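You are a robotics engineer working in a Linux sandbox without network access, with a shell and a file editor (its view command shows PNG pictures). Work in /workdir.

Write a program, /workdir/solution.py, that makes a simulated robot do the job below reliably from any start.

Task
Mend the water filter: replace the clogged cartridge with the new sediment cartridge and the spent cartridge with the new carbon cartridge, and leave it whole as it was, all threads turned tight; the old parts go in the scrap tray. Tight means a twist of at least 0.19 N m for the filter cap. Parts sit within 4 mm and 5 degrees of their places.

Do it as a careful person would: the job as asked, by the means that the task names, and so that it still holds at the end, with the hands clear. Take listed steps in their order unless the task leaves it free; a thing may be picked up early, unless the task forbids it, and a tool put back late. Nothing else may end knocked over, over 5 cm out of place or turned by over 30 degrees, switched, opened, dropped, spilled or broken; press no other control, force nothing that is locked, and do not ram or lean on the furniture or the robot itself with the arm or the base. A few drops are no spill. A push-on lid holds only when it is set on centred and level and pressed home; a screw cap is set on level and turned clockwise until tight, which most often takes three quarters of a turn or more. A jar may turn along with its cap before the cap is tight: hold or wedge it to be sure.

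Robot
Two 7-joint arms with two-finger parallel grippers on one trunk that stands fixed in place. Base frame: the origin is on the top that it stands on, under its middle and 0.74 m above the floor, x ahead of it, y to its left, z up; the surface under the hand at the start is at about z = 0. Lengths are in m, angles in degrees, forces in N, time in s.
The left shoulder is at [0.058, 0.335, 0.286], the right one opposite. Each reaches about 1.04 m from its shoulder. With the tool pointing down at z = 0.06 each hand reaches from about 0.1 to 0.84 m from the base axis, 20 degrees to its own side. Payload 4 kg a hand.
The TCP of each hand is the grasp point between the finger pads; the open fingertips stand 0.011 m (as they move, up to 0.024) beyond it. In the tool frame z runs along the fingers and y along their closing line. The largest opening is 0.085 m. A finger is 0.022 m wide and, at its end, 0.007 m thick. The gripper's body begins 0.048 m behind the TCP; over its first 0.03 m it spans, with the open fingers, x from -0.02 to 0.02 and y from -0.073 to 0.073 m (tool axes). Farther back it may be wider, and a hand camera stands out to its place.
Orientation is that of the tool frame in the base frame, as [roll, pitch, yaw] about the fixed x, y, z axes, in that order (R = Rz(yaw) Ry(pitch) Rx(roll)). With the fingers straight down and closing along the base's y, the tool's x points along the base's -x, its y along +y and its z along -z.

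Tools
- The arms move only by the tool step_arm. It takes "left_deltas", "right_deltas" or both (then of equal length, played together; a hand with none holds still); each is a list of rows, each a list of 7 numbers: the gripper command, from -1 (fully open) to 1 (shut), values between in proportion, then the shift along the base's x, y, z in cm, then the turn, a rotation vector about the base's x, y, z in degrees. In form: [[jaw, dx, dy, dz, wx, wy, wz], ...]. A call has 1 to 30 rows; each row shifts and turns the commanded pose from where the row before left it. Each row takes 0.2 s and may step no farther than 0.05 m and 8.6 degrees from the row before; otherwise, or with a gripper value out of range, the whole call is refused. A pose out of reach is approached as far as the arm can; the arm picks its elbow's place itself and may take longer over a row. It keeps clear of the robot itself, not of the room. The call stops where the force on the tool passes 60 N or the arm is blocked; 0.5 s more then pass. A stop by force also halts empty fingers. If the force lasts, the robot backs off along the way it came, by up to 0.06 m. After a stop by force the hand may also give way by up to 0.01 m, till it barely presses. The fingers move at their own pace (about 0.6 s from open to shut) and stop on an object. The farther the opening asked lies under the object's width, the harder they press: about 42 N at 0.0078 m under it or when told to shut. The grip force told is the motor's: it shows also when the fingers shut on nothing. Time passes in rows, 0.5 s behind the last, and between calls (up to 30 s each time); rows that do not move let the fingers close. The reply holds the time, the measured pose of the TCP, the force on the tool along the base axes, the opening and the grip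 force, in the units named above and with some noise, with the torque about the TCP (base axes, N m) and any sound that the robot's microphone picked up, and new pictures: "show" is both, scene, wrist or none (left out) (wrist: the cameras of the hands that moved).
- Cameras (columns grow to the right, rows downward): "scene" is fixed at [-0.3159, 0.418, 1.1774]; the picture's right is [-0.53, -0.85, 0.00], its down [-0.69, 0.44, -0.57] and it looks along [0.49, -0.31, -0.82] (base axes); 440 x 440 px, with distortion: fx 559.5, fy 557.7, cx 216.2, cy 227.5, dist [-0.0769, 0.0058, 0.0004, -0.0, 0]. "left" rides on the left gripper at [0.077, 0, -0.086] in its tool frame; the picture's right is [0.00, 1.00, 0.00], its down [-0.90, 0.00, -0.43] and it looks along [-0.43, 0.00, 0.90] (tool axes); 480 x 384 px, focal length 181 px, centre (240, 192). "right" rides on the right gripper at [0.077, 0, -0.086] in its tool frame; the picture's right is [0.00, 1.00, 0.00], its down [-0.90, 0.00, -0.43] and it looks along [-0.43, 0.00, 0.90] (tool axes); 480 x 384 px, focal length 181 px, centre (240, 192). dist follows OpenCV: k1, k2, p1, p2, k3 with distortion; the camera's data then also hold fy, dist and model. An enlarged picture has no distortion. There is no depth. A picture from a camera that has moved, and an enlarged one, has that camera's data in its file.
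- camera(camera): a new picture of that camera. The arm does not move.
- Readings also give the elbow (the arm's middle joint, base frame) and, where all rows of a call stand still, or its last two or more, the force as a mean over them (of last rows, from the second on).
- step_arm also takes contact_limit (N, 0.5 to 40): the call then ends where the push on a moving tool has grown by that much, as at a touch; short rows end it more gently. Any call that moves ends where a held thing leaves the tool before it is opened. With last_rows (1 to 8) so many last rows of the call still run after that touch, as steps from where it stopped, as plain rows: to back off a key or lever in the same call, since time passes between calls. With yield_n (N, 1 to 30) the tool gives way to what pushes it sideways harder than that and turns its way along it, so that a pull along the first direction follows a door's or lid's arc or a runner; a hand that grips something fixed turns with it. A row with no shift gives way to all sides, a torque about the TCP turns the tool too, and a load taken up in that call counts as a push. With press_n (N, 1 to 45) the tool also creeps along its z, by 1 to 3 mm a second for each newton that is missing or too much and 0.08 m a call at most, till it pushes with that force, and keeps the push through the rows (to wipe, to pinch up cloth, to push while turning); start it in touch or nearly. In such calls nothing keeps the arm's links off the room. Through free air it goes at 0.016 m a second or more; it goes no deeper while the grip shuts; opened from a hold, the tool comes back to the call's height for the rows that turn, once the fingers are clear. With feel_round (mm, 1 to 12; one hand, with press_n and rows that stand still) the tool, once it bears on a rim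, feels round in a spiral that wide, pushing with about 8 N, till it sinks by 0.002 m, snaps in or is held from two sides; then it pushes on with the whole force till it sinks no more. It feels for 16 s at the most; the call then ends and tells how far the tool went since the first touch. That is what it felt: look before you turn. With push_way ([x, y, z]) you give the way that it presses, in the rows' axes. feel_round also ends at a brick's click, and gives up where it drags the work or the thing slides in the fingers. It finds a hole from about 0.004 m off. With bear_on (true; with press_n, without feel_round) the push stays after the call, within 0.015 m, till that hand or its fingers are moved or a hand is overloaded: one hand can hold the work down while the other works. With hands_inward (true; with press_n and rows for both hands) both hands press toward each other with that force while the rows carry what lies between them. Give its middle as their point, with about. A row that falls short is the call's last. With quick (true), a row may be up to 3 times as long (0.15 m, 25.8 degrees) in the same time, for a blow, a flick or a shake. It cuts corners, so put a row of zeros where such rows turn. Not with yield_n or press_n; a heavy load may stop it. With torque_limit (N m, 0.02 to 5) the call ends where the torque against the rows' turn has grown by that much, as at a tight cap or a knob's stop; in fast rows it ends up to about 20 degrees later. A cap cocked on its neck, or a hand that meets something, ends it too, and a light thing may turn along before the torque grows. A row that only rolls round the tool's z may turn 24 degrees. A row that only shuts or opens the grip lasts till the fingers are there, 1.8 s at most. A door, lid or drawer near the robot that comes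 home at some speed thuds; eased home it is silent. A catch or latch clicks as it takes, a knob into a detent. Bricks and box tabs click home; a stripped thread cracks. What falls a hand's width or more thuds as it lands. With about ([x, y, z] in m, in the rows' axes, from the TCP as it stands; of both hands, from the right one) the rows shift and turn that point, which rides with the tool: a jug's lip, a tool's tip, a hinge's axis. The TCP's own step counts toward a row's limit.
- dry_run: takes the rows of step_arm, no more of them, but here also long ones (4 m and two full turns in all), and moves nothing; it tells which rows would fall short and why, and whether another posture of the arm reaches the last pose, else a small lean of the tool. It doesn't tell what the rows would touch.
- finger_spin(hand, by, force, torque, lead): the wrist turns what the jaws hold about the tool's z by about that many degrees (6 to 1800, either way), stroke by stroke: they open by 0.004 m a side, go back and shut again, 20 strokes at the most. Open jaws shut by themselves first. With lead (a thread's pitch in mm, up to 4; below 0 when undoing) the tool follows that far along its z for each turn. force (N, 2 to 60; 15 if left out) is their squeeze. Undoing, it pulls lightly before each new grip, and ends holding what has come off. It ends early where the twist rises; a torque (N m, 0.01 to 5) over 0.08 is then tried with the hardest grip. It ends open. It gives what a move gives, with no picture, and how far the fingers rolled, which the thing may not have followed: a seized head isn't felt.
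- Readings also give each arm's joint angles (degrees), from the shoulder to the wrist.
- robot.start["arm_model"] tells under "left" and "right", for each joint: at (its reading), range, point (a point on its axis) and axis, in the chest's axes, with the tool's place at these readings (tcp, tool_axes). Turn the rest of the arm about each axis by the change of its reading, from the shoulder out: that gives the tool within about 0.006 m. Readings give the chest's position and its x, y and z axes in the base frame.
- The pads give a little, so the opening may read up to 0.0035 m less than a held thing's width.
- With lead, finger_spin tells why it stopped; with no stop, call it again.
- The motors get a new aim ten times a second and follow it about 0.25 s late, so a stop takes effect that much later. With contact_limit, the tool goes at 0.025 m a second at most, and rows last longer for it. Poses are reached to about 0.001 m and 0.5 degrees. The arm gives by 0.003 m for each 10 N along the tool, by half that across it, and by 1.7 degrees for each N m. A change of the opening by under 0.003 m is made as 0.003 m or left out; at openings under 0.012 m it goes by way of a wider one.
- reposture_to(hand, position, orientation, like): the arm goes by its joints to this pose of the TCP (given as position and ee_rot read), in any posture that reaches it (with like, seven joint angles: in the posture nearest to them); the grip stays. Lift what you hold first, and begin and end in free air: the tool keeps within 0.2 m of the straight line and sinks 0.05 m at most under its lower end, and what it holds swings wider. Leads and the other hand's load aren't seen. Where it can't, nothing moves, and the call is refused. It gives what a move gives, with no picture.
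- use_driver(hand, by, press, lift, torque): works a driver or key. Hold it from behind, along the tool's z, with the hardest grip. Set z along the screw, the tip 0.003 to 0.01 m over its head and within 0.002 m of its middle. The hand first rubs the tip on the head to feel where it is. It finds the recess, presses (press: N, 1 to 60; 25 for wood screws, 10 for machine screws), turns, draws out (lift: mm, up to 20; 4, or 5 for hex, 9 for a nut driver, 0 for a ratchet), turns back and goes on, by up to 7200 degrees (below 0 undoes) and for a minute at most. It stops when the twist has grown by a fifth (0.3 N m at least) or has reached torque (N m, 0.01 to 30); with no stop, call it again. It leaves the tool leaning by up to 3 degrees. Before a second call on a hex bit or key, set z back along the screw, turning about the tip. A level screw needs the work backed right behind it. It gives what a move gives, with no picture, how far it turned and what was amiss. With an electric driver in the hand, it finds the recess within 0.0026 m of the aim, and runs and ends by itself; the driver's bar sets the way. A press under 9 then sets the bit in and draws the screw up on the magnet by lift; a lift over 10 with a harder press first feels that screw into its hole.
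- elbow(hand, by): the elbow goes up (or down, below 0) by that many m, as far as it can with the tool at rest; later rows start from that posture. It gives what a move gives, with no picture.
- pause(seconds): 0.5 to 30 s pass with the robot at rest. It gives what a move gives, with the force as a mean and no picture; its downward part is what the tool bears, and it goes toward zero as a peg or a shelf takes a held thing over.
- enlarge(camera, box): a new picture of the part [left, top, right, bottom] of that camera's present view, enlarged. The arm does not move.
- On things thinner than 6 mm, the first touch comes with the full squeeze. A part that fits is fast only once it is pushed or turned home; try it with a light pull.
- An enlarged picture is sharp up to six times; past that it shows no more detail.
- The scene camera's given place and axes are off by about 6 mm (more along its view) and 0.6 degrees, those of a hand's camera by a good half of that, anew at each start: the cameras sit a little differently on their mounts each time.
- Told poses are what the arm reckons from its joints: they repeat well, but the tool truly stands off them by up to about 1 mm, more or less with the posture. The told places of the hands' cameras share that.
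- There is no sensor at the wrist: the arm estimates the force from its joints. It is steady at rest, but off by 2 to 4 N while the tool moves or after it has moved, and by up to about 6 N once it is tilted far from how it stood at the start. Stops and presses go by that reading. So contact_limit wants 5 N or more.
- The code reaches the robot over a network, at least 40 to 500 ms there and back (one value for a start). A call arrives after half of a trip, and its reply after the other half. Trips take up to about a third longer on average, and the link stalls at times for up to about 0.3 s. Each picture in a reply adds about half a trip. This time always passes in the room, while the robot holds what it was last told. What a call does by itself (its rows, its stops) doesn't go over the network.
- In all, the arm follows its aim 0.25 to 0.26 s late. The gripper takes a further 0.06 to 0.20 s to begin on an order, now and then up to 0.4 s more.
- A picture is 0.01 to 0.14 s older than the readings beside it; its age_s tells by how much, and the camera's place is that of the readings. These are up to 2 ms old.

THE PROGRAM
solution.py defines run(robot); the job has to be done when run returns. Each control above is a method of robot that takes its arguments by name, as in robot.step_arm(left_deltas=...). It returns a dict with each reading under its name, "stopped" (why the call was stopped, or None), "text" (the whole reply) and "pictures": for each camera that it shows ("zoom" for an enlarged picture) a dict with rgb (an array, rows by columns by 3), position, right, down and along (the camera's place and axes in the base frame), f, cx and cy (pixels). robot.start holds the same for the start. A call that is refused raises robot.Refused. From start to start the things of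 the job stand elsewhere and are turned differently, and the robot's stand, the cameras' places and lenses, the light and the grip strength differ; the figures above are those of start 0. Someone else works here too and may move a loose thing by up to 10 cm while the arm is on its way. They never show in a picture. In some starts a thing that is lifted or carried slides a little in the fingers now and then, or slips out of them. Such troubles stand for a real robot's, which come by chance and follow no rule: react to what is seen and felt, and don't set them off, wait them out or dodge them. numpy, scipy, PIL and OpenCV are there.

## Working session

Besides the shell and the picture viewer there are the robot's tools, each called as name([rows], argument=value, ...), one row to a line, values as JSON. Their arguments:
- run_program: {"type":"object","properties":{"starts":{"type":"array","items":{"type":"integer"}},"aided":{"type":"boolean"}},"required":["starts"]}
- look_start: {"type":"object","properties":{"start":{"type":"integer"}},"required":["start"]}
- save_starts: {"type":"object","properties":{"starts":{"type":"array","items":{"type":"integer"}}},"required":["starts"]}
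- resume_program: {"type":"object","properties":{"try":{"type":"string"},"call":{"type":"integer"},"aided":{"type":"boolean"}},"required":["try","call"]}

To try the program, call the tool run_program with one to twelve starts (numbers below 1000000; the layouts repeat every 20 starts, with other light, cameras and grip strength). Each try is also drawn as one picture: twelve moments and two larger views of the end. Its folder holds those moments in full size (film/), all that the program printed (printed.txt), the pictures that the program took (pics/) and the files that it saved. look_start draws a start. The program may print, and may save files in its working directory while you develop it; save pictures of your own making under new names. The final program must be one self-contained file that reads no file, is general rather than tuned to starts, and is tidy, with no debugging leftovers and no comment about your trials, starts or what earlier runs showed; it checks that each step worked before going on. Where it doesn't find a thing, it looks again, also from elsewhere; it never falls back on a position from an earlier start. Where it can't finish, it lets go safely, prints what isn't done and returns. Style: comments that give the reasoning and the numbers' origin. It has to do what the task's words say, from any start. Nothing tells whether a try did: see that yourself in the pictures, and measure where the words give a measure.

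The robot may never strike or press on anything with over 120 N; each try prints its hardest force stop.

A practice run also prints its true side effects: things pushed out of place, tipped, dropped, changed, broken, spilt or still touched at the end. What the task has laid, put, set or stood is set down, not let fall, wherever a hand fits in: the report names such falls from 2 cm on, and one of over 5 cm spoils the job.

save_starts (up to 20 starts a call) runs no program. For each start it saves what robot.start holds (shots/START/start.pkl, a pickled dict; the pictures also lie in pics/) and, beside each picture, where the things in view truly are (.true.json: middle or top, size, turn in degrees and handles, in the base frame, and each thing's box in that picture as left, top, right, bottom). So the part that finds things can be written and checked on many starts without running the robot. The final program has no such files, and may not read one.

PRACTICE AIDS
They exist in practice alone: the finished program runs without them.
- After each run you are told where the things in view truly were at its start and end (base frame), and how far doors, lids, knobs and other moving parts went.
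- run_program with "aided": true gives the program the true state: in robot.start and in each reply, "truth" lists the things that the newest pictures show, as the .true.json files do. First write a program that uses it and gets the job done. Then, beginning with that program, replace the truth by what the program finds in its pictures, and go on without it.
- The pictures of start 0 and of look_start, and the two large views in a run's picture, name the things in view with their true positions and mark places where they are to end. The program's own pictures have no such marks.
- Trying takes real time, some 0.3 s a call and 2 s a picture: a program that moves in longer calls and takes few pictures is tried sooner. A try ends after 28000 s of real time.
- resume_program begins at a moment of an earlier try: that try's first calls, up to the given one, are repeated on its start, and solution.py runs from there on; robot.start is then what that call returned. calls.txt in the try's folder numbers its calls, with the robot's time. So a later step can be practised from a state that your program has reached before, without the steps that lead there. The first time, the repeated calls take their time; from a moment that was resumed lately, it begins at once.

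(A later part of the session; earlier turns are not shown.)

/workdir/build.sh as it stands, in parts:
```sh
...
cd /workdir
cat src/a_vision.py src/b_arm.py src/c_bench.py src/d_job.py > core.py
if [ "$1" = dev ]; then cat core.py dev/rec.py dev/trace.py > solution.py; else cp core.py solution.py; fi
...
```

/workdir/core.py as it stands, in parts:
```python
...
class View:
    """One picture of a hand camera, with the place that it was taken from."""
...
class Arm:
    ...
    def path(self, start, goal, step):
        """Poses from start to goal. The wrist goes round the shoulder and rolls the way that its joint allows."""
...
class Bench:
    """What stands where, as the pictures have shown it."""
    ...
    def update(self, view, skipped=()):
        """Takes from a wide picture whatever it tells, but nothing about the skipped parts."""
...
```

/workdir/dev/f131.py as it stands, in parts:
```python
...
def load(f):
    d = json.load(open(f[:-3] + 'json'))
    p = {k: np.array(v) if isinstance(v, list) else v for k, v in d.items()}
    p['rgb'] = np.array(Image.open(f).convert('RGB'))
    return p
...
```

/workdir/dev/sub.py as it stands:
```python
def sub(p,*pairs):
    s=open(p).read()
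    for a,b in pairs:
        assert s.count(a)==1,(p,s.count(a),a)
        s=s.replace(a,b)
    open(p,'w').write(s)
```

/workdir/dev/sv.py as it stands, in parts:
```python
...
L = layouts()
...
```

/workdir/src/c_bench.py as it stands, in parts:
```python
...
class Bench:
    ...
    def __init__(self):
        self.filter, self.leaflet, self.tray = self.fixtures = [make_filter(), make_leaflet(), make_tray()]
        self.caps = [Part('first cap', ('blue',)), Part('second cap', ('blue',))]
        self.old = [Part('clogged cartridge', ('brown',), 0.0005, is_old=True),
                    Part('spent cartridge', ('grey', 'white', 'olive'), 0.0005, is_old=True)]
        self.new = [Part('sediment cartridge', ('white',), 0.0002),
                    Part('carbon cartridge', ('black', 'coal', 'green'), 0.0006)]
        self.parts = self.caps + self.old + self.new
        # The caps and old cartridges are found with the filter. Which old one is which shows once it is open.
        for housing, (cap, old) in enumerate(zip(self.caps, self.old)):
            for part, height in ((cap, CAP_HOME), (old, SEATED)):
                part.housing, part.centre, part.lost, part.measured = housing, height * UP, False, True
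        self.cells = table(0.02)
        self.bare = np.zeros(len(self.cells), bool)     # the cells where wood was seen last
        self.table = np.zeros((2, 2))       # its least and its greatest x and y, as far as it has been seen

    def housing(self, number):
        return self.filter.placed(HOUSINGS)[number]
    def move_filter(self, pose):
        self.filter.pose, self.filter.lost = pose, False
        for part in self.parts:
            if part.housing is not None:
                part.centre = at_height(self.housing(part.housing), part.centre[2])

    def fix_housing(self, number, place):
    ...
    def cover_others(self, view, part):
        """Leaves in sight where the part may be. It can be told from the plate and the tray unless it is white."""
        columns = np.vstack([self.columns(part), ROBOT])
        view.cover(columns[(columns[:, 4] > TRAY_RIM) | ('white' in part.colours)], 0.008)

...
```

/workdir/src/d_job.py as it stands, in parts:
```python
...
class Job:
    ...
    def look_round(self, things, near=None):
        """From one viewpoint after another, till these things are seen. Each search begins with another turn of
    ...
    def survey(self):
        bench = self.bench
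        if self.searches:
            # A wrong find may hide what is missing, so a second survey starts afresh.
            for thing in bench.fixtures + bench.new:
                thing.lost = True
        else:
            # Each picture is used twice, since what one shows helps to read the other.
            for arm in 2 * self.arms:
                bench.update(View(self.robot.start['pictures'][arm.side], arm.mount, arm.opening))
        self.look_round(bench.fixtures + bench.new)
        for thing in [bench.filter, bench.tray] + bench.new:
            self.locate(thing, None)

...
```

```bash
cd /workdir && cat src/a_vision.py
```

```text
"""Mends the water filter in the order of its leaflet: caps off, old cartridges out, new ones in, caps on.

The parts are all cylinders of known size. Each is found by its colours in a wide picture of a hand camera and then
measured by its edges in an enlarged one. Every step starts from where its part is seen to be, so a step that goes
wrong (a thing moved, slid or slipped) is simply taken again. Lengths are in m, angles in degrees, forces in N.
"""
from collections import namedtuple
from contextlib import suppress
from copy import copy
from functools import cached_property, partial
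from itertools import compress, product

import cv2
import numpy as np
from scipy.optimize import least_squares
from scipy.spatial.transform import Rotation

UP = np.array([0.0, 0.0, 1.0])

# Sizes of the product, measured in pictures. Heights are over the table.
CAP_RADIUS, CAP_LENGTH, CAP_BEVEL, CAP_BORE = 0.029, 0.046, 0.003, 0.0257
CARTRIDGE_RADIUS, CARTRIDGE_LENGTH, CARTRIDGE_BEVEL = 0.0195, 0.125, 0.0013
HOLE_RADIUS, END_PIECE = 0.0059, 0.008      # a cartridge's hole, and the length of its coloured ends
BEVEL_STEEPNESS = 4 / 3                     # a bevel's height over its width
PLATE_HALF, PLATE_TOP, PLATE_AHEAD = np.array([0.064, 0.114]), 0.034, 0.010
HOUSINGS = np.array([[0, 0.058, 0], [0, -0.058, 0]])    # from their common middle
BORE_RADIUS, NECK_TOP = 0.0222, 0.135
COLLAR_RADIUS, COLLAR_TOP, COLLAR_HALF = 0.029, 0.123, 0.002
SEATED = 0.1005                             # middle of a cartridge on its seat
SEATED_TOP = SEATED + CARTRIDGE_LENGTH / 2
PITCH, THREAD_TURNS = 0.003, 3
CAP_HOME = COLLAR_TOP + CAP_LENGTH / 2      # middle of a cap that is screwed down
CAP_SET_ON = CAP_HOME + PITCH * THREAD_TURNS
TRAY_HALF, TRAY_RIM, TRAY_FLOOR = np.array([0.095, 0.100]), 0.035, 0.004
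LEAFLET_HALF, LEAFLET_TOP, LEAFLET_SLOPE = np.array([0.097, 0.210]), 0.265, 1.6

# Colours as (red over green, blue over green, lightness), in logarithms and relative to the table's wood in the
# same picture: that takes out the light and the camera's cast.
COLOURS = {'wood': (0, 0, 0), 'white': (-0.19, 0.33, 0.15), 'grey': (-0.08, 0.27, -0.7), 'black': (-0.13, 0.29, -1.3),
           'blue': (-0.48, 0.72, -0.25), 'red': (0.76, 0.28, -0.35), 'green': (-1.0, -0.07, -0.3),
           'brown': (0.25, -0.17, -0.6), 'olive': (-0.36, 0.14, 0.0), 'coal': (-0.23, 0.4, -0.9)}


# ---------------------------------------------------------------------------------------------------------- geometry

def unit(vector):
    return vector / np.maximum(np.linalg.norm(vector, axis=-1, keepdims=True), 1e-9)


def dot(a, b):
    return np.sum(a * b, -1, keepdims=True)


def turn(vector):
    """The rotation matrix of a rotation vector."""
    return Rotation.from_rotvec(vector, degrees=True).as_matrix()


def swing(start, end):
    """The shortest rotation vector that turns one unit vector into another."""
    axis = np.cross(start, end)
    return unit(axis) * np.degrees(np.arctan2(np.linalg.norm(axis), start @ end))


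def bearing(vector):
    return np.degrees(np.arctan2(vector[1], vector[0]))


def wrapped(angle):
    return (angle + 180) % 360 - 180


def at_height(point, z):
    return np.array([point[0], point[1], z])


def apart(a, b):
    """Distance as seen from above."""
    return np.linalg.norm(np.asarray(a)[..., :2] - np.asarray(b)[..., :2], axis=-1)


def grid(*ranges):
    """All combinations of the values, one to a row."""
    return np.stack(np.meshgrid(*ranges, indexing='ij'), -1).reshape(-1, len(ranges)).astype(float)


def span(half, step):
    """Values from -half to half, zero among them."""
    return np.linspace(-half, half, 2 * max(1, round(half / step)) + 1)


def offsets(*ranges):
    """Like grid, but the smallest come first."""
    steps = grid(*ranges)
    return steps[np.argsort(np.abs(steps).sum(1))]


def border(half, z):
    """Points round a level rectangle, about 2 cm apart."""
    return np.vstack([grid(span(half[0], 0.02), [-half[1], half[1]], [z]),
                      grid([-half[0], half[0]], span(half[1], 0.02), [z])])


def arc(centre, axis, first, radius, angles):
    """Points and tangents on circles; the angles are in radians from the direction `first`."""
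    spoke = np.cos(angles) * first + np.sin(angles) * np.cross(axis, first)
    points = centre + radius * spoke
    return points, np.broadcast_to(np.cross(axis, spoke), points.shape)


def ring(centre, axis, radius, count):
    first = unit(np.cross(axis, [0.36, 0.48, 0.8]))      # any direction that is not a part's axis
    return arc(centre, axis, first, radius, np.linspace(0, 2 * np.pi, count, endpoint=False)[:, None])


def joined(curves):
    return tuple(np.concatenate(column, axis=-2) for column in zip(*curves))


def silhouette(eye, centre, axis, radius, half, count, bevels=(0, 0), waist=0.0):
    """Points and tangents round the outline that cylinders show to the eye. The bevels are those of top and foot."""
    height = dot(eye - centre, axis)
    across = eye - centre - height * axis
    off_axis = np.linalg.norm(across, axis=-1, keepdims=True)
    end_on = off_axis < radius
    graze = np.where(end_on, np.pi / 2, np.arccos(radius / np.maximum(off_axis, radius)))
    share = np.linspace(-0.92, 0.92, count)[:, None]
    curves = []
    for end, bevel in zip((1, -1), bevels):
        # Where the end face shows, its far rim is the outline, otherwise its near rim.
        face_seen = end * height > half
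        middle = centre + end * (half - BEVEL_STEEPNESS * bevel) * axis
        angles = np.where(face_seen, np.pi + share * (np.pi - graze), share * graze)
        points, tangents = arc(middle, axis, unit(across), radius, angles)
        spokes = (points - middle) / radius
        bevel_seen = dot(BEVEL_STEEPNESS * spokes + end * axis, eye - points) > 0
        curves.append((points + (bevel_seen != face_seen) * bevel * (BEVEL_STEEPNESS * end * axis - spokes), tangents))
    for side in (1, -1):
        points = arc(centre + share[::2] * half * axis, axis, unit(across), radius - waist, side * graze)[0]
        curves.append((points, np.broadcast_to(axis, points.shape)))
    points, tangents = joined(curves)
    # Seen end-on, the whole outline is the rim of the nearer end.
    rim = np.sign(height) * (half - BEVEL_STEEPNESS * np.where(height > 0, *bevels))
    return points + end_on * (rim - dot(points - centre, axis)) * axis, tangents


def gaps(spheres, columns):
    """How far each sphere (x, y, z, radius) is from the nearest upright column (x, y, radius, foot, top)."""
    beside = apart(spheres[:, None], columns) - columns[:, 2]
    above = spheres[:, None, 2] - columns[:, 4]
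    return np.hypot(np.maximum(beside, 0), np.maximum(above, 0)).min(1) - spheres[:, 3]


# ---------------------------------------------------------------------------------------------------------- pictures

class View:
    """One picture of a hand camera, with the place that it was taken from."""

    def __init__(self, picture, mount, opening):
        self.picture = picture
        self.rgb = cv2.GaussianBlur(picture['rgb'].astype(np.float32), (0, 0), 0.8)
        self.middle = np.array([picture['cx'], picture['cy']]) - 0.5     # pixels are counted by their middles
        self.told_axes = np.array([picture[key] for key in ('right', 'down', 'along')]).T
        # `mount` is the camera's own shift and turn from the place that is told.
        self.eye = picture['position'] + self.told_axes @ mount[:3]
        self.axes = self.told_axes @ turn(mount[3:])
        rows, columns = np.indices(self.rgb.shape[:2])
        right, down = (columns - self.middle[0]) / picture['f'], (rows - self.middle[1]) / picture['f']
        # The fingertips are 0.125 m off and show from a slope of 0.18 down, the palm from 0.71; 8 mm for the mount.
        self.past_hand = (down < 0.1) | (down < 0.64) & (np.abs(right) < (opening / 2 - 0.008) / 0.125)
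        self.clear = self.past_hand.astype(np.uint8)

    def project(self, points):
        local = (points - self.eye) @ self.axes
        return local[..., :2] / np.maximum(local[..., 2:], 0.01) * self.picture['f'] + self.middle

    def pixel_size(self, points):
        return max((points.reshape(-1, 3).mean(0) - self.eye) @ self.axes[:, 2], 0.01) / self.picture['f']

    def cover(self, columns, margin):
        """From now on, what these columns (x, y, radius, foot, top) hide counts as out of sight."""
        self.clear = self.past_hand.astype(np.uint8)
        columns = np.minimum(columns, [np.inf] * 4 + [self.eye[2] - 0.03])     # nothing higher is in the picture
        spokes = ring(np.zeros(3), UP, 1, 16)[0] * (columns[:, None, 2:3] + margin)
        rims = np.hstack([columns[:, None, [0, 1, end]] + spokes for end in (3, 4)])
        for rim in np.round(self.project(rims)).astype(np.int32):
            cv2.fillConvexPoly(self.clear, cv2.convexHull(rim), 0)

    def sample(self, image, pixels):
        """The image's values at these pixels, and 1 where they are in sight."""
        height, width = self.clear.shape
        columns, rows = np.moveaxis(np.round(pixels).astype(int), -1, 0)
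        inside = (columns >= 0) & (columns < width) & (rows >= 0) & (rows < height)
        index = np.clip(rows, 0, height - 1), np.clip(columns, 0, width - 1)
        return image[index], self.clear[index] * inside

    @cached_property
    def tints(self):
        """Every pixel's colour in the terms of COLOURS."""
        red, green, blue = np.moveaxis(self.rgb + 1, -1, 0)
        # Wide limits round the hue of the wood, which fills much of any wide picture.
        woody = (red > 1.15 * green) & (red < 1.65 * green) & (red > 1.5 * blue) & (red < 4 * blue) & (red > 50)
        wood = np.median(self.rgb[woody] if woody.any() else self.rgb.reshape(-1, 3), axis=0)
        red, green, blue = np.moveaxis(np.log((self.rgb + 8) / (wood + 8)), -1, 0)   # 8 calms the grain in the dark
        return np.stack([red - green, blue - green, (red + green + blue) / 3], -1)

    @cached_property
    def labels(self):
        """Every pixel's nearest colour. Shadows change the lightness, so it counts less than the hue."""
        misses = (self.tints[..., None, :] - np.array(list(COLOURS.values()))) * [1, 1, 0.3]
        return np.sum(misses ** 2, -1).argmin(-1)

    def share(self, colours, points):
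        """For each set of points: the share of those in sight that has one of the colours, and the share in sight."""
        labels, seen = self.sample(self.labels, self.project(points))
        hits = np.array([name in colours for name in COLOURS])[labels] * seen
        return hits.sum(-1) / np.maximum(seen.sum(-1), 1), seen.mean(-1)

    def contrast(self, inner, outer):
        """Likewise the share of pairs of points that differ in colour. The wood's grain makes up to 0.12."""
        (inner, seen), (outer, also_seen) = (self.sample(self.tints, self.project(it)) for it in (inner, outer))
        seen = seen & also_seen
        hits = (np.linalg.norm((outer - inner) * [1, 1, 0.6], axis=-1) > 0.15) * seen
        return hits.sum(-1) / np.maximum(seen.sum(-1), 1), seen.mean(-1)

    def normals(self, points, tangents):
        return unit(self.project(points + 1e-4 * tangents) - self.project(points))[..., ::-1] * [1, -1]

    def sharpest(self, points, tangents):
        """Which of these outlines have the clearest change across them, judged over three widths."""
        pixels, normals, best = self.project(points), self.normals(points, tangents), set()
        for width in (0.0005, 0.0012, 0.0025):
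            step = normals * max(1.5, width / self.pixel_size(points))
            inner, inner_seen = self.sample(self.rgb, pixels - step)
            outer, outer_seen = self.sample(self.rgb, pixels + step)
            change = np.linalg.norm(outer - inner, axis=-1) / (np.linalg.norm(outer + inner, axis=-1) / 2 + 20)
            # Strong edges count no more than fair ones, and a hidden point as a faint one.
            best.add(np.where(inner_seen & outer_seen, np.tanh(change / 0.12), 0.25).mean(-1).argmax())
        return best

    def edges(self, points, tangents, reach):
        """The sharpest edge within reach of each point: its pixel, its normal and a weight (0 if hidden or faint)."""
        pixels, normals = self.project(points), self.normals(points, tangents)
        steps = span(max(2.0, reach / self.pixel_size(points)) + 1.5, 0.5)
        line = (pixels[:, None] + steps[:, None] * normals[:, None]).astype(np.float32)
        profile = cv2.remap(self.rgb, line[..., 0], line[..., 1], cv2.INTER_LINEAR, borderMode=cv2.BORDER_REPLICATE)
        slope = np.linalg.norm(profile[:, 4:] - profile[:, :-4], axis=-1)
        peak = slope[:, 1:-1].argmax(1) + 1
        before, best, after = (slope[np.arange(len(peak)), peak + shift] for shift in (-1, 0, 1))
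        between = np.clip((before - after) / 2 / np.minimum(before - 2 * best + after, -1e-6), -1, 1)
        found = pixels + (steps[peak + 2] + between * (steps[1] - steps[0]))[:, None] * normals
        # The grain alone makes slopes of up to about 3 grey levels.
        return found, normals, np.clip((best - 3) / 8, 0, 1) * self.sample(self.rgb, pixels)[1]

    def fit(self, outline, centres, axes, shift, tilt=0.0):
        """Lays outline(eye, centre, axis) on the picture's edges. It starts from the first of the given poses and
        from the likeliest ones, and may be off them by about `shift` (along x, y and z) and `tilt`.

        Returns the share of the outline in sight that has an edge right under it, the centre and the axis."""
        centres, axes = np.broadcast_arrays(centres, axes)
        spread = np.array([*shift, tilt, tilt, tilt])
        size = self.pixel_size(centres)
        noise = max(0.0002 / size, 0.6)     # in pixels: the sizes are known to 0.2 mm, an edge to 0.6 pixels
        # Points that crowd within 1.5 mm, as on a side that is seen end-on, would outweigh the others.
        pixels = self.project(outline(self.eye, centres[0], axes[0])[0])
        along = np.cumsum(np.linalg.norm(np.diff(pixels, axis=0, prepend=0), axis=1)) * size
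        kept = np.unique(along // 0.0015, return_index=True)[1]

        def curve(centre, axis):
            return [values[..., kept, :] for values in outline(self.eye, centre, axis)]

        def settle(start):
            def pose(numbers):
                return centres[start] + (numbers * spread)[:3], turn((numbers * spread)[3:]) @ axes[start]

            def misses(numbers):
                return dot(self.project(curve(*pose(numbers))[0]) - found, normals)[:, 0] / noise

            numbers = np.zeros(6)
            for reach in (0.002, 0.0012, 0.0007, 0.0004):
                found, normals, weights = self.edges(*curve(*pose(numbers)), reach)
                # An edge far off the outline belongs to something else; arcsinh lets it count less.
                numbers = least_squares(lambda x: np.append(weights * np.arcsinh(misses(x)), x), numbers, max_nfev=8).x
            points, tangents = curve(*pose(numbers))
            found, normals, weights = self.edges(points, tangents, max(0.0012, 4 * size))
            seen = max(self.sample(self.rgb, self.project(points))[1].sum(), len(points) / 3)
            return np.sum((np.abs(misses(numbers)) < 2.5) & (weights > 0.2)) / seen, *pose(numbers)

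        starts = {0} | self.sharpest(*curve(centres[:, None], axes[:, None]))
        return max(map(settle, sorted(starts)), key=lambda result: result[0])


# ------------------------------------------------------------------------------------------------------------ things

class Part:
    """A cap or a cartridge. Its axis points to its top, which is a cap's closed end."""

    def __init__(self, name, colours, waist=0.0, is_old=False):
        self.name, self.colours, self.is_old = name, colours, is_old
        self.waist = waist      # by how much its pleats or ribs are slimmer than its ends
        self.is_cap = name.endswith('cap')
        self.radius = CAP_RADIUS if self.is_cap else CARTRIDGE_RADIUS
        self.half = (CAP_LENGTH if self.is_cap else CARTRIDGE_LENGTH) / 2
        self.centre, self.axis = None, UP
        self.housing = None     # the number of the housing that it is in or on
        self.lost = True        # then its place is only where it was last
        self.measured = False   # whether its edges have been seen in its place, and not just its colours

    @property
    def upright(self):
        return self.axis[2] > 0.7

    @property
    def lying(self):
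        return abs(self.axis[2]) < 0.7

    def doubt(self):
        """If it is loose, it may rest otherwise than it was thought to, and needs a new look."""
        self.measured = self.housing is not None

    def axis_in(self, axes):
        """Its axis in the frame of a hand that holds it. A cartridge's ends are alike; the nearer is its top."""
        axis = unit(self.axis @ axes * [1, 0, 1])
        return axis if self.is_cap or axis[2] < 0 else -axis

    def nearby(self, reach, step, rise=0.0):
        """Its own pose and poses round it, as (centres, axes)."""
        steps = offsets(span(reach, step), span(reach, step), span(rise, 0.004) if rise > 0.002 else [0],
                        span(12, 3) if self.lying else [0])
        return self.centre + steps[:, :3], turn(steps[:, 3:] * UP) @ self.axis

    def surround(self, margin):
        """Points round it; of a cartridge in a housing only round the end that stands out."""
        ends = (self.half, -self.half if self.is_cap or self.housing is None else self.half - END_PIECE)
        return np.vstack([ring(self.centre + end * self.axis, self.axis, self.radius + margin, 12)[0] for end in ends])

    def outline(self, eye, centre, axis):
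        """Points and tangents along the edges that it shows at about its present pose."""
        curves = []
        if self.is_cap or self.housing is None:
            bevels = (CAP_BEVEL, 0) if self.is_cap else (CARTRIDGE_BEVEL, CARTRIDGE_BEVEL)
            curves.append(silhouette(eye, centre, axis, self.radius, self.half, 21, bevels, self.waist))
        # An end that faces the eye by a slope of 0.1 or more shows a ring within it and a band round it.
        height = self.axis @ (eye - self.centre)
        if abs(height) - self.half > 0.1 * np.linalg.norm(eye - self.centre) or not curves:
            if not self.is_cap:
                inner, band, bevel = HOLE_RADIUS, END_PIECE, CARTRIDGE_BEVEL
            elif height > 0:
                inner, band, bevel = CAP_RADIUS - CAP_BEVEL, BEVEL_STEEPNESS * CAP_BEVEL, CAP_BEVEL
            else:
                inner, band, bevel = CAP_BORE, 0, 0
            axis = np.sign(height) * axis
            middle = centre + (self.half - band / 2) * axis
            curves += [ring(centre + self.half * axis, axis, inner, 32),
                       silhouette(eye, middle, axis, self.radius, band / 2, 15, (bevel, 0))]
        return joined(curves)

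    def fit(self, view, reach, rise=0.0003):
        """Its pose by its edges, as (quality, centre, axis). Its height is known to about `rise`."""
        return view.fit(self.outline, *self.nearby(reach, 0.002, rise), (0.002, 0.002, rise), 2 if self.lying else 0)

    def settle(self, centre, axis):
        """Takes over a measured pose. What it rests on gives its height and its tilt better than a picture does."""
        self.centre, self.lost, self.measured = at_height(centre, self.centre[2]), False, True
        self.axis = unit(at_height(axis, 0)) if self.lying else np.sign(axis[2]) * UP

    def open_upward(self, view):
        """A cap's closed end is lighter in its middle than at its rim; its open end is far darker there."""
        top = self.centre + self.half * UP
        middle, rim = (np.median(view.sample(view.rgb, view.project(ring(top, UP, radius, 24)[0]))[0][:, 2])
                       for radius in (CAP_RADIUS / 2, (CAP_RADIUS + CAP_BORE) / 2))
        return middle < 0.75 * rim

    def likeness(self, view, centres, axes, margin=0.005):
        """How well each pose has the part's colours within its outline and a change of colour across it: up to 1,
        and nan where too little of it is in sight."""
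        def outline(wider, longer):
            return silhouette(view.eye, centres[..., None, :], axes[..., None, :],
                              self.radius + wider, self.half + longer, 9)[0]
        inside = outline(-margin, -margin - END_PIECE * ('brown' in self.colours))      # those ends look like wood
        core = outline(-self.radius / 2, -self.half / 2)
        coloured, seen = view.share(self.colours, np.concatenate([core, inside], -2))
        edged, seen_across = view.contrast(inside, outline(margin, margin))
        return np.where((seen > 0.55) & (seen_across > 0.4), coloured * edged, np.nan)

    def search(self, view, centres, axes):
        """The best of these poses by its colours, improved nearby: (likeness, centre, axis)."""
        centres, axes = np.broadcast_arrays(centres, axes)
        spine = centres[:, None] + self.half * np.array([[0.6], [0], [-0.6]]) * axes[:, None]
        likely = view.share(self.colours, spine)[0] > 0.5
        if not likely.any():
            return 0, centres[0], axes[0]
        centres, axes = centres[likely], axes[likely]
        best = np.nan_to_num(self.likeness(view, centres, axes, 0.006)).argmax()
        steps = grid(span(0.008, 0.002), span(0.008, 0.002), [0] if axes[best, 2] > 0.99 else span(9, 3))
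        centres, axes = centres[best] + steps * [1, 1, 0], turn(steps * UP) @ axes[best]
        best = np.nan_to_num(self.likeness(view, centres, axes, 0.002)).argmax()
        return np.nan_to_num(self.likeness(view, centres[best], axes[best])), centres[best], axes[best]

    def columns(self):
        """The room that it takes, slice by slice."""
        count = 3 if self.is_cap else 7
        rise = self.half / count * abs(self.axis[2]) + self.radius * np.linalg.norm(self.axis[:2])
        middles = self.centre + np.outer(np.linspace(-1, 1, count) * self.half * (1 - 1 / count), self.axis)
        return np.array([[x, y, self.radius, z - rise, z + rise] for x, y, z in middles])


def mouth_outline(eye, foot, axis):
    """The clearest edges at the top of an open housing."""
    return joined([ring(foot + NECK_TOP * axis, axis, BORE_RADIUS, 48),
                   silhouette(eye, foot + (COLLAR_TOP - COLLAR_HALF) * axis, axis, COLLAR_RADIUS, COLLAR_HALF, 17)])


class Fixture:
    """The filter, the tray or the leaflet: something that stands on the table at a pose (x, y, yaw).

    `shape` is the room that it takes, as columns. `inside` are points that show its colours, `outside` points
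    beside it that do not. `turns` are the yaws at which it is looked for, and a find needs a likeness of `enough`."""

    def __init__(self, name, colours, shape, inside, outside, turns, enough=0.65):
        self.name, self.colours, self.shape, self.turns = name, colours, shape, turns
        self.inside, self.outside, self.enough = inside, outside, enough
        self.pose, self.lost = None, True

    def placed(self, points, poses=None):
        """Its own points in the base frame, for its present pose or for each of the given ones."""
        poses = self.pose if poses is None else poses
        return points @ np.swapaxes(turn(poses * UP), -1, -2) + (poses * [1, 1, 0])[..., None, :]

    def within(self, points, half, ahead=0.0):
        """Whether points lie over a rectangle whose middle is `ahead` of its origin."""
        if self.lost:
            return np.zeros(points.shape[:-1], bool)
        own = (points - at_height(self.pose, 0)) @ turn(self.pose * UP)
        return np.all(np.abs(own[..., :2] - [ahead, 0]) < half, -1)

    def likeness(self, view, poses):
        inside, seen = view.share(self.colours, self.placed(self.inside, poses))
        outside, seen_outside = view.share(self.colours, self.placed(self.outside, poses))
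        # From under 30 degrees of elevation the table's gloss looks white, and outlines are too flat to judge.
        steep = view.eye[2] > 0.58 * apart(poses, view.eye)
        return np.where(steep & (seen > 0.6) & (seen_outside > 0.6), inside - outside, np.nan)

    def search(self, view, poses):
        """The best of these poses by its colours, improved nearby: (likeness, pose)."""
        likely = view.share(self.colours, self.placed(self.inside[::5], poses))[0] > 0.5
        if not likely.any():
            return 0, poses[0]
        pose = poses[likely][np.nan_to_num(self.likeness(view, poses[likely])).argmax()]
        poses = pose + grid(span(0.024, 0.003), span(0.024, 0.003), span(8, 2))
        scores = np.nan_to_num(self.likeness(view, poses))
        return scores.max(), poses[scores >= scores.max() - 0.02].mean(0)

    def columns(self):
        return np.column_stack([self.placed(self.shape[:, :3] * [1, 1, 0])[:, :2], self.shape[:, 2:]])


def slab(half, top):
    """Columns that fill a rectangle."""
    return grid(span(half[0] - 0.01, 0.02), span(half[1] - 0.01, 0.02), [0.014], [0], [top])


def make_filter():
    """Its origin lies between the housings; x points to the tap and y to the inlet."""
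    ahead = np.array([PLATE_AHEAD, 0, 0])
    housings = grid([0], HOUSINGS[:, 1], [COLLAR_RADIUS], [0], [NECK_TOP])
    tap = grid([0.056, 0.075, 0.095, 0.112], [0], [0.012], [0], [0.115])
    inlet = [[PLATE_AHEAD, 0.125, 0.012, 0, 0.025]]
    shape = np.vstack([slab(PLATE_HALF, PLATE_TOP) + [*ahead, 0, 0], housings, tap, inlet])
    return Fixture('filter', ('white', 'blue'), shape, border(PLATE_HALF - 0.008, PLATE_TOP) + ahead,
                   border(PLATE_HALF + 0.016, PLATE_TOP / 2) + ahead, range(-90, 90, 10))


def make_tray():
    rim = np.array([[x, y, 0.008, 0, TRAY_RIM] for x, y, _ in border(TRAY_HALF - 0.003, 0)])
    return Fixture('tray', ('red',), rim, border(TRAY_HALF - 0.010, TRAY_RIM), border(TRAY_HALF + 0.016, TRAY_RIM / 2),
                   range(-40, 50, 10))


def make_leaflet():
    """It faces along its own -x and leans back from its foot. The foot is most of its outline, so any long white edge
    has a likeness of up to 0.87; seen whole it has 0.95 or more."""
    def face(depths, ys):
        return np.array([[depth - LEAFLET_HALF[0], y, max(0, depth) * LEAFLET_SLOPE] for depth, y in grid(depths, ys)])
    shape = slab(LEAFLET_HALF, 0)
    shape[:, 4] = np.minimum((shape[:, 0] + LEAFLET_HALF[0] + 0.01) * LEAFLET_SLOPE, LEAFLET_TOP)
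    depths, width = np.linspace(0.01, 0.09, 8), LEAFLET_HALF[1]
    inside = np.vstack([face([0.01], span(width - 0.01, 0.02)), face(depths, [0.01 - width, width - 0.01])])
    outside = np.vstack([face([-0.012], span(width, 0.02)), face(depths, [-0.015 - width, width + 0.015])])
    return Fixture('leaflet', ('white',), shape, inside, outside, range(-60, 70, 10), enough=0.9)
```

```bash
cd /workdir && cat > dev/sv3.py <<'E'
import sys, pickle, json, glob, numpy as np
sys.path[:0]=['/workdir','/workdir/dev']
import core as M
np.set_printoptions(precision=3, suppress=True, linewidth=200)
from sv import L
for n in map(int, sys.argv[1:]):
    s = pickle.load(open('shots/%d/start.pkl' % n, 'rb'))
    b = M.Bench()
    print(n, {k: v for k, v in L[n%20].items() if k in ('filter','leaflet','tray','sediment cartridge','carbon cartridge')})
    for side in ('left','right')*2:
        b.update(M.View(s['pictures'][side], np.zeros(6), 0.085))
        print('  ', side, [(t.name[:6], None if t.lost else (t.pose if hasattr(t,'pose') else t.centre)) for t in b.fixtures+b.new])
E
python3 dev/sv3.py 233 238 258 212
python3 - <<'E'
from PIL import Image
W=Image.new('RGB',(960,768))
for i,n in enumerate((233,238)):
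    for j,s in enumerate(('left','right')):
        W.paste(Image.open(f'/workdir/shots/{n}/pics/000_{s}.png').convert('RGB'),(480*j,384*i))
W.save('/tmp/a.png')
E
```

```text
233 {'sediment cartridge': array([  0.222,   0.069, -42.   ]), 'carbon cartridge': array([  0.393,   0.255, 157.   ]), 'leaflet': array([ 0.631, -0.083,  8.   ]), 'filter': array([0.355, 0.   , 0.   ]), 'tray': array([ 0.345, -0.29 ,  0.   ])}
   left [('filter', array([ 0.361,  0.003, -1.   ])), ('leafle', None), ('tray', array([ 0.346, -0.283,  2.   ])), ('sedime', array([ 0.74 , -0.01 ,  0.062])), ('carbon', array([0.398, 0.262, 0.062]))]
   right [('filter', array([ 0.361,  0.003, -1.   ])), ('leafle', array([ 0.628, -0.081,  6.989])), ('tray', array([ 0.346, -0.283,  2.   ])), ('sedime', array([ 0.74 , -0.01 ,  0.062])), ('carbon', array([0.398, 0.262, 0.062]))]
   left [('filter', array([ 0.361,  0.003, -1.   ])), ('leafle', array([ 0.628, -0.081,  6.989])), ('tray', array([ 0.346, -0.283,  2.   ])), ('sedime', array([ 0.74 , -0.01 ,  0.062])), ('carbon', array([0.398, 0.262, 0.062]))]
   right [('filter', array([ 0.361,  0.003, -1.   ])), ('leafle', array([ 0.628, -0.081,  6.989])), ('tray', array([ 0.346, -0.283,  2.   ])), ('sedime', array([ 0.74 , -0.01 ,  0.062])), ('carbon', array([0.398, 0.262, 0.062]))]
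238 {'sediment cartridge': array([  0.231,   0.421, 232.   ]), 'carbon cartridge': array([  0.28 ,   0.289, 105.   ]), 'leaflet': array([ 0.482, -0.003,  0.   ]), 'filter': array([0.255, 0.1  , 0.   ]), 'tray': array([ 0.245, -0.19 ,  0.   ])}
   left [('filter', None), ('leafle', None), ('tray', None), ('sedime', None), ('carbon', None)]
   right [('filter', array([0.245, 0.103, 0.   ])), ('leafle', array([ 0.476, -0.005, -0.217])), ('tray', array([ 0.237, -0.199, -0.216])), ('sedime', None), ('carbon', array([0.276, 0.29 , 0.062]))]
   left [('filter', array([0.245, 0.103, 0.   ])), ('leafle', array([ 0.476, -0.005, -0.217])), ('tray', array([ 0.237, -0.199, -0.216])), ('sedime', array([0.198, 0.4  , 0.062])), ('carbon', array([0.276, 0.29 , 0.062]))]
   right [('filter', array([0.245, 0.103, 0.   ])), ('leafle', array([ 0.476, -0.005, -0.217])), ('tray', array([ 0.237, -0.199, -0.216])), ('sedime', array([0.198, 0.4  , 0.062])), ('carbon', array([0.276, 0.29 , 0.062]))]
258 {'sediment cartridge': array([  0.231,   0.421, 232.   ]), 'carbon cartridge': array([  0.28 ,   0.289, 105.   ]), 'leaflet': array([ 0.482, -0.003,  0.   ]), 'filter': array([0.255, 0.1  , 0.   ]), 'tray': array([ 0.245, -0.19 ,  0.   ])}
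   left [('filter', None), ('leafle', None), ('tray', None), ('sedime', None), ('carbon', None)]
   right [('filter', array([0.26 , 0.094, 0.   ])), ('leafle', array([ 0.481, -0.001,  0.147])), ('tray', array([ 0.247, -0.185, -0.5  ])), ('sedime', array([0.232, 0.418, 0.062])), ('carbon', array([0.278, 0.286, 0.062]))]
   left [('filter', array([0.26 , 0.094, 0.   ])), ('leafle', array([ 0.481, -0.001,  0.147])), ('tray', array([ 0.247, -0.185, -0.5  ])), ('sedime', array([0.196, 0.408, 0.062])), ('carbon', array([0.278, 0.286, 0.062]))]
   right [('filter', array([0.26 , 0.094, 0.   ])), ('leafle', array([ 0.481, -0.001,  0.147])), ('tray', array([ 0.247, -0.185, -0.5  ])), ('sedime', array([0.196, 0.408, 0.062])), ('carbon', array([0.278, 0.286, 0.062]))]
212 {'sediment cartridge': array([ 0.087,  0.223, 11.   ]), 'carbon cartridge': array([  0.352,   0.245, 132.   ]), 'leaflet': array([  0.562,   0.109, -10.   ]), 'filter': array([0.305, 0.05 , 0.   ]), 'tray': array([ 0.295, -0.24 ,  0.   ])}
   left [('filter', array([0.309, 0.057, 0.   ])), ('leafle', array([ 0.563,  0.112, -8.772])), ('tray', array([ 0.3  , -0.236,  0.4  ])), ('sedime', array([0.06 , 0.215, 0.062])), ('carbon', array([0.354, 0.245, 0.062]))]
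   right [('filter', array([0.309, 0.057, 0.   ])), ('leafle', array([ 0.563,  0.112, -8.772])), ('tray', array([ 0.3  , -0.236,  0.4  ])), ('sedime', array([0.06 , 0.215, 0.062])), ('carbon', array([0.354, 0.245, 0.062]))]
   left [('filter', array([0.309, 0.057, 0.   ])), ('leafle', array([ 0.563,  0.112, -8.772])), ('tray', array([ 0.3  , -0.236,  0.4  ])), ('sedime', array([0.06 , 0.215, 0.062])), ('carbon', array([0.354, 0.245, 0.062]))]
   right [('filter', array([0.309, 0.057, 0.   ])), ('leafle', array([ 0.563,  0.112, -8.772])), ('tray', array([ 0.3  , -0.236,  0.4  ])), ('sedime', array([0.06 , 0.215, 0.062])), ('carbon', array([0.354, 0.245, 0.062]))]
```

View /tmp/a.png

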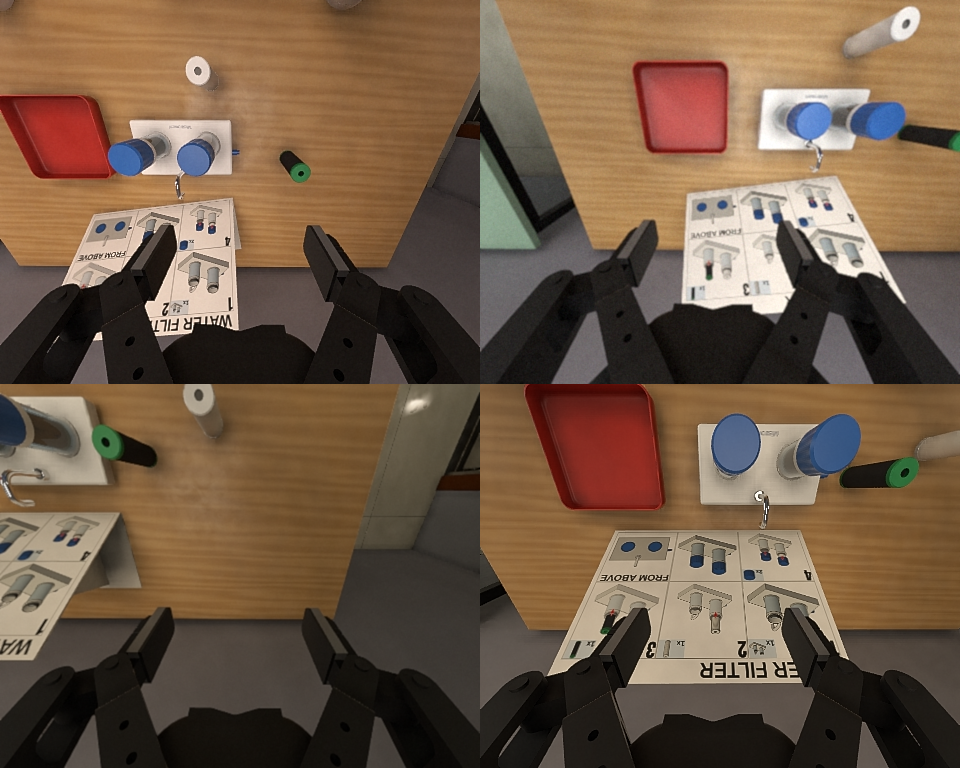

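```bash
cd /workdir && python3 - <<'E'
import sys
sys.path.insert(0,'dev')
from sub import sub
sub('src/c_bench.py',
("""        self.table = np.zeros((2, 2))       # its least and its greatest x and y, as far as it has been seen
""","""        self.table = np.zeros((2, 2))       # its least and its greatest x and y, as far as it has been seen
        self.surveyed = False               # whether the first look round is over
"""),
("""        for part in self.parts:
            if part.housing is None and part not in skipped and not self.filter.lost:
                self.cover_others(view, part)
""","""        # The leaflet's white may pass for a cartridge, so the parts wait for it too, unless it is nowhere to be seen.
        ready = not self.filter.lost and (self.surveyed or not self.leaflet.lost)
        for part in self.parts:
            if ready and part.housing is None and part not in skipped:
                self.cover_others(view, part)
"""))
sub('src/d_job.py',
("""        self.look_round(bench.fixtures + bench.new)
        for thing in [bench.filter""","""        self.look_round(bench.fixtures + bench.new)
        bench.surveyed = True
        for thing in [bench.filter"""))
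E
./build.sh && timeout 560 python3 dev/sv.py core; awk 'length>120' solution.py | wc -l
```

```text
1695 core.py
filter lost 5 good 135 off []
leaflet lost 12 good 128 off []
tray lost 10 good 130 off []
sediment cartridge lost 26 good 111 off [(212, 0.03), (238, 0.04), (258, 0.04)]
carbon cartridge lost 34 good 106 off []
140 45.309120655059814
0
```

run_program(starts=[131,233,271,247,238,258])

```text
start 131: the program ran to its end; ended at 794 s after 370 calls; force stops 0; side effects: none; picture: runs/055_start131/film.png
truly, at the start (base frame, m): sediment cartridge middle [0.424, 0.225, 0.063], turned -40.0 degrees; carbon cartridge middle [0.254, 0.234, 0.063], turned 154.0 degrees; filter cap middle [0.355, 0.058, 0.146], turned -90.0 degrees; filter cap middle [0.355, -0.058, 0.146], turned -90.0 degrees; clogged cartridge middle [0.355, 0.058, 0.101], turned -90.0 degrees; spent cartridge middle [0.355, -0.058, 0.101], turned -90.0 degrees; scrap tray top [0.345, -0.29, 0.004], turned -90.0 degrees; water filter middle [0.383, 0.009, 0.068], turned -90.0 degrees; leaflet middle [0.659, 0.063, 0.133], turned -92.0 degrees; scrap tray middle [0.345, -0.29, 0.018], turned -90.0 degrees
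truly, at the end (base frame, m): sediment cartridge middle [0.354, 0.057, 0.101], turned -66.0 degrees; carbon cartridge middle [0.354, -0.058, 0.101], turned 129.0 degrees; filter cap middle [0.355, 0.058, 0.146], turned 174.0 degrees; filter cap middle [0.355, -0.058, 0.146], turned -178.0 degrees; clogged cartridge middle [0.389, -0.332, 0.067], turned -142.0 degrees; spent cartridge middle [0.387, -0.241, 0.067], turned -117.0 degrees; scrap tray top [0.345, -0.29, 0.004], turned -90.0 degrees
The filter is mended.

start 233: the program ran to its end; ended at 884 s after 489 calls; force stops 0; side effects: none; picture: runs/055_start233/film.png
truly, at the start (base frame, m): sediment cartridge middle [0.222, 0.069, 0.063], turned -132.0 degrees; carbon cartridge middle [0.393, 0.255, 0.063], turned 67.0 degrees; filter cap middle [0.355, 0.058, 0.146], turned -90.0 degrees; filter cap middle [0.355, -0.058, 0.146], turned -90.0 degrees; clogged cartridge middle [0.355, 0.058, 0.101], turned -90.0 degrees; spent cartridge middle [0.355, -0.058, 0.101], turned -90.0 degrees; scrap tray top [0.345, -0.29, 0.004], turned -90.0 degrees; water filter middle [0.383, 0.009, 0.068], turned -90.0 degrees; leaflet middle [0.631, -0.082, 0.133], turned -82.0 degrees; scrap tray middle [0.345, -0.29, 0.018], turned -90.0 degrees
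truly, at the end (base frame, m): sediment cartridge middle [0.354, 0.058, 0.101], turned -127.0 degrees; carbon cartridge middle [0.355, -0.058, 0.101], turned 92.0 degrees; filter cap middle [0.354, 0.058, 0.146], turned 162.0 degrees; filter cap middle [0.354, -0.058, 0.146], turned -177.0 degrees; clogged cartridge middle [0.39, -0.34, 0.067], turned -169.0 degrees; spent cartridge middle [0.391, -0.249, 0.067], turned -119.0 degrees; scrap tray top [0.345, -0.29, 0.004], turned -90.0 degrees
Trying to scrap the clogged cartridge: the clogged cartridge slipped out of the fingers.
Trying to put in the carbon cartridge: the carbon cartridge slipped out of the fingers.
The filter is mended.

start 271: the program ran to its end; ended at 783 s after 392 calls; force stops 0; side effects: none; picture: runs/055_start271/film.png
truly, at the start (base frame, m): sediment cartridge middle [0.424, 0.225, 0.063], turned -40.0 degrees; carbon cartridge middle [0.254, 0.234, 0.063], turned 154.0 degrees; filter cap middle [0.355, 0.058, 0.146], turned -90.0 degrees; filter cap middle [0.355, -0.058, 0.146], turned -90.0 degrees; clogged cartridge middle [0.355, 0.058, 0.101], turned -90.0 degrees; spent cartridge middle [0.355, -0.058, 0.101], turned -90.0 degrees; scrap tray top [0.345, -0.29, 0.004], turned -90.0 degrees; water filter middle [0.383, 0.009, 0.068], turned -90.0 degrees; scrap tray middle [0.345, -0.29, 0.018], turned -90.0 degrees
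truly, at the end (base frame, m): sediment cartridge middle [0.353, 0.058, 0.101], turned -66.0 degrees; carbon cartridge middle [0.354, -0.057, 0.101], turned 128.0 degrees; filter cap middle [0.354, 0.058, 0.146], turned 179.0 degrees; filter cap middle [0.355, -0.058, 0.146], turned 177.0 degrees; clogged cartridge middle [0.397, -0.33, 0.067], turned -142.0 degrees; spent cartridge middle [0.389, -0.243, 0.067], turned -117.0 degrees; scrap tray top [0.345, -0.29, 0.004], turned -90.0 degrees
The filter is mended.

start 247: the program ran to its end; ended at 683 s after 410 calls; force stops 0; side effects: none; picture: runs/055_start247/film.png
truly, at the start (base frame, m): sediment cartridge middle [0.355, 0.278, 0.063], turned 58.0 degrees; carbon cartridge middle [0.282, 0.237, 0.063], turned -127.0 degrees; filter cap middle [0.355, 0.108, 0.146], turned -90.0 degrees; filter cap middle [0.355, -0.008, 0.146], turned -90.0 degrees; clogged cartridge middle [0.355, 0.108, 0.101], turned -90.0 degrees; spent cartridge middle [0.355, -0.008, 0.101], turned -90.0 degrees; scrap tray top [0.345, -0.24, 0.004], turned -90.0 degrees; water filter middle [0.383, 0.059, 0.068], turned -90.0 degrees; leaflet middle [0.619, 0.077, 0.133], turned -98.0 degrees; scrap tray middle [0.345, -0.24, 0.018], turned -90.0 degrees
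truly, at the end (base frame, m): sediment cartridge middle [0.355, 0.107, 0.101], turned 50.0 degrees; carbon cartridge middle [0.357, -0.009, 0.101], turned -172.0 degrees; filter cap middle [0.355, 0.107, 0.146], turned -163.0 degrees; filter cap middle [0.356, -0.009, 0.146], turned -175.0 degrees; clogged cartridge middle [0.391, -0.284, 0.067], turned -138.0 degrees; spent cartridge middle [0.39, -0.195, 0.067], turned -114.0 degrees; scrap tray top [0.345, -0.24, 0.004], turned -90.0 degrees
Trying to scrap the clogged cartridge: the clogged cartridge slipped out of the fingers.
Trying to put in the carbon cartridge: the carbon cartridge slipped out of the fingers.
The filter is mended.

start 238: the program ran to its end; ended at 866 s after 392 calls; force stops 0; side effects: none; picture: runs/055_start238/film.png
truly, at the start (base frame, m): sediment cartridge middle [0.231, 0.421, 0.063], turned 142.0 degrees; carbon cartridge middle [0.28, 0.289, 0.063], turned 15.0 degrees; filter cap middle [0.255, 0.158, 0.146], turned -90.0 degrees; filter cap middle [0.255, 0.042, 0.146], turned -90.0 degrees; clogged cartridge middle [0.255, 0.158, 0.101], turned -90.0 degrees; spent cartridge middle [0.255, 0.042, 0.101], turned -90.0 degrees; scrap tray top [0.245, -0.19, 0.004], turned -90.0 degrees; leaflet middle [0.482, -0.003, 0.133], turned -90.0 degrees; water filter middle [0.283, 0.109, 0.068], turned -90.0 degrees; scrap tray middle [0.245, -0.19, 0.018], turned -90.0 degrees
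truly, at the end (base frame, m): sediment cartridge middle [0.255, 0.157, 0.101], turned 79.0 degrees; carbon cartridge middle [0.256, 0.042, 0.101], turned -29.0 degrees; filter cap middle [0.254, 0.158, 0.146], turned 156.0 degrees; filter cap middle [0.254, 0.042, 0.146], turned 178.0 degrees; clogged cartridge middle [0.282, -0.154, 0.067], turned -139.0 degrees; spent cartridge middle [0.29, -0.237, 0.067], turned -129.0 degrees; scrap tray top [0.245, -0.19, 0.004], turned -90.0 degrees
Trying to scrap the clogged cartridge: the clogged cartridge slipped out of the fingers.
The filter is mended.

start 258: the program ran to its end; ended at 661 s after 375 calls; force stops 0; side effects: none; picture: runs/055_start258/film.png
truly, at the start (base frame, m): sediment cartridge middle [0.231, 0.421, 0.063], turned 142.0 degrees; carbon cartridge middle [0.28, 0.289, 0.063], turned 15.0 degrees; filter cap middle [0.255, 0.158, 0.146], turned -90.0 degrees; filter cap middle [0.255, 0.042, 0.146], turned -90.0 degrees; clogged cartridge middle [0.255, 0.158, 0.101], turned -90.0 degrees; spent cartridge middle [0.255, 0.042, 0.101], turned -90.0 degrees; scrap tray top [0.245, -0.19, 0.004], turned -90.0 degrees; leaflet middle [0.482, -0.003, 0.133], turned -90.0 degrees; water filter middle [0.283, 0.109, 0.068], turned -90.0 degrees; scrap tray middle [0.245, -0.19, 0.018], turned -90.0 degrees
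truly, at the end (base frame, m): sediment cartridge middle [0.255, 0.158, 0.101], turned 80.0 degrees; carbon cartridge middle [0.256, 0.041, 0.101], turned -29.0 degrees; filter cap middle [0.255, 0.158, 0.146], turned 174.0 degrees; filter cap middle [0.255, 0.042, 0.146], turned 180.0 degrees; clogged cartridge middle [0.293, -0.143, 0.067], turned -111.0 degrees; spent cartridge middle [0.291, -0.237, 0.067], turned -129.0 degrees; scrap tray top [0.245, -0.19, 0.004], turned -90.0 degrees
The filter is mended.
```

```bash
cd /workdir && cp solution.py dev/final_055.py
```

```text
(no output)
```

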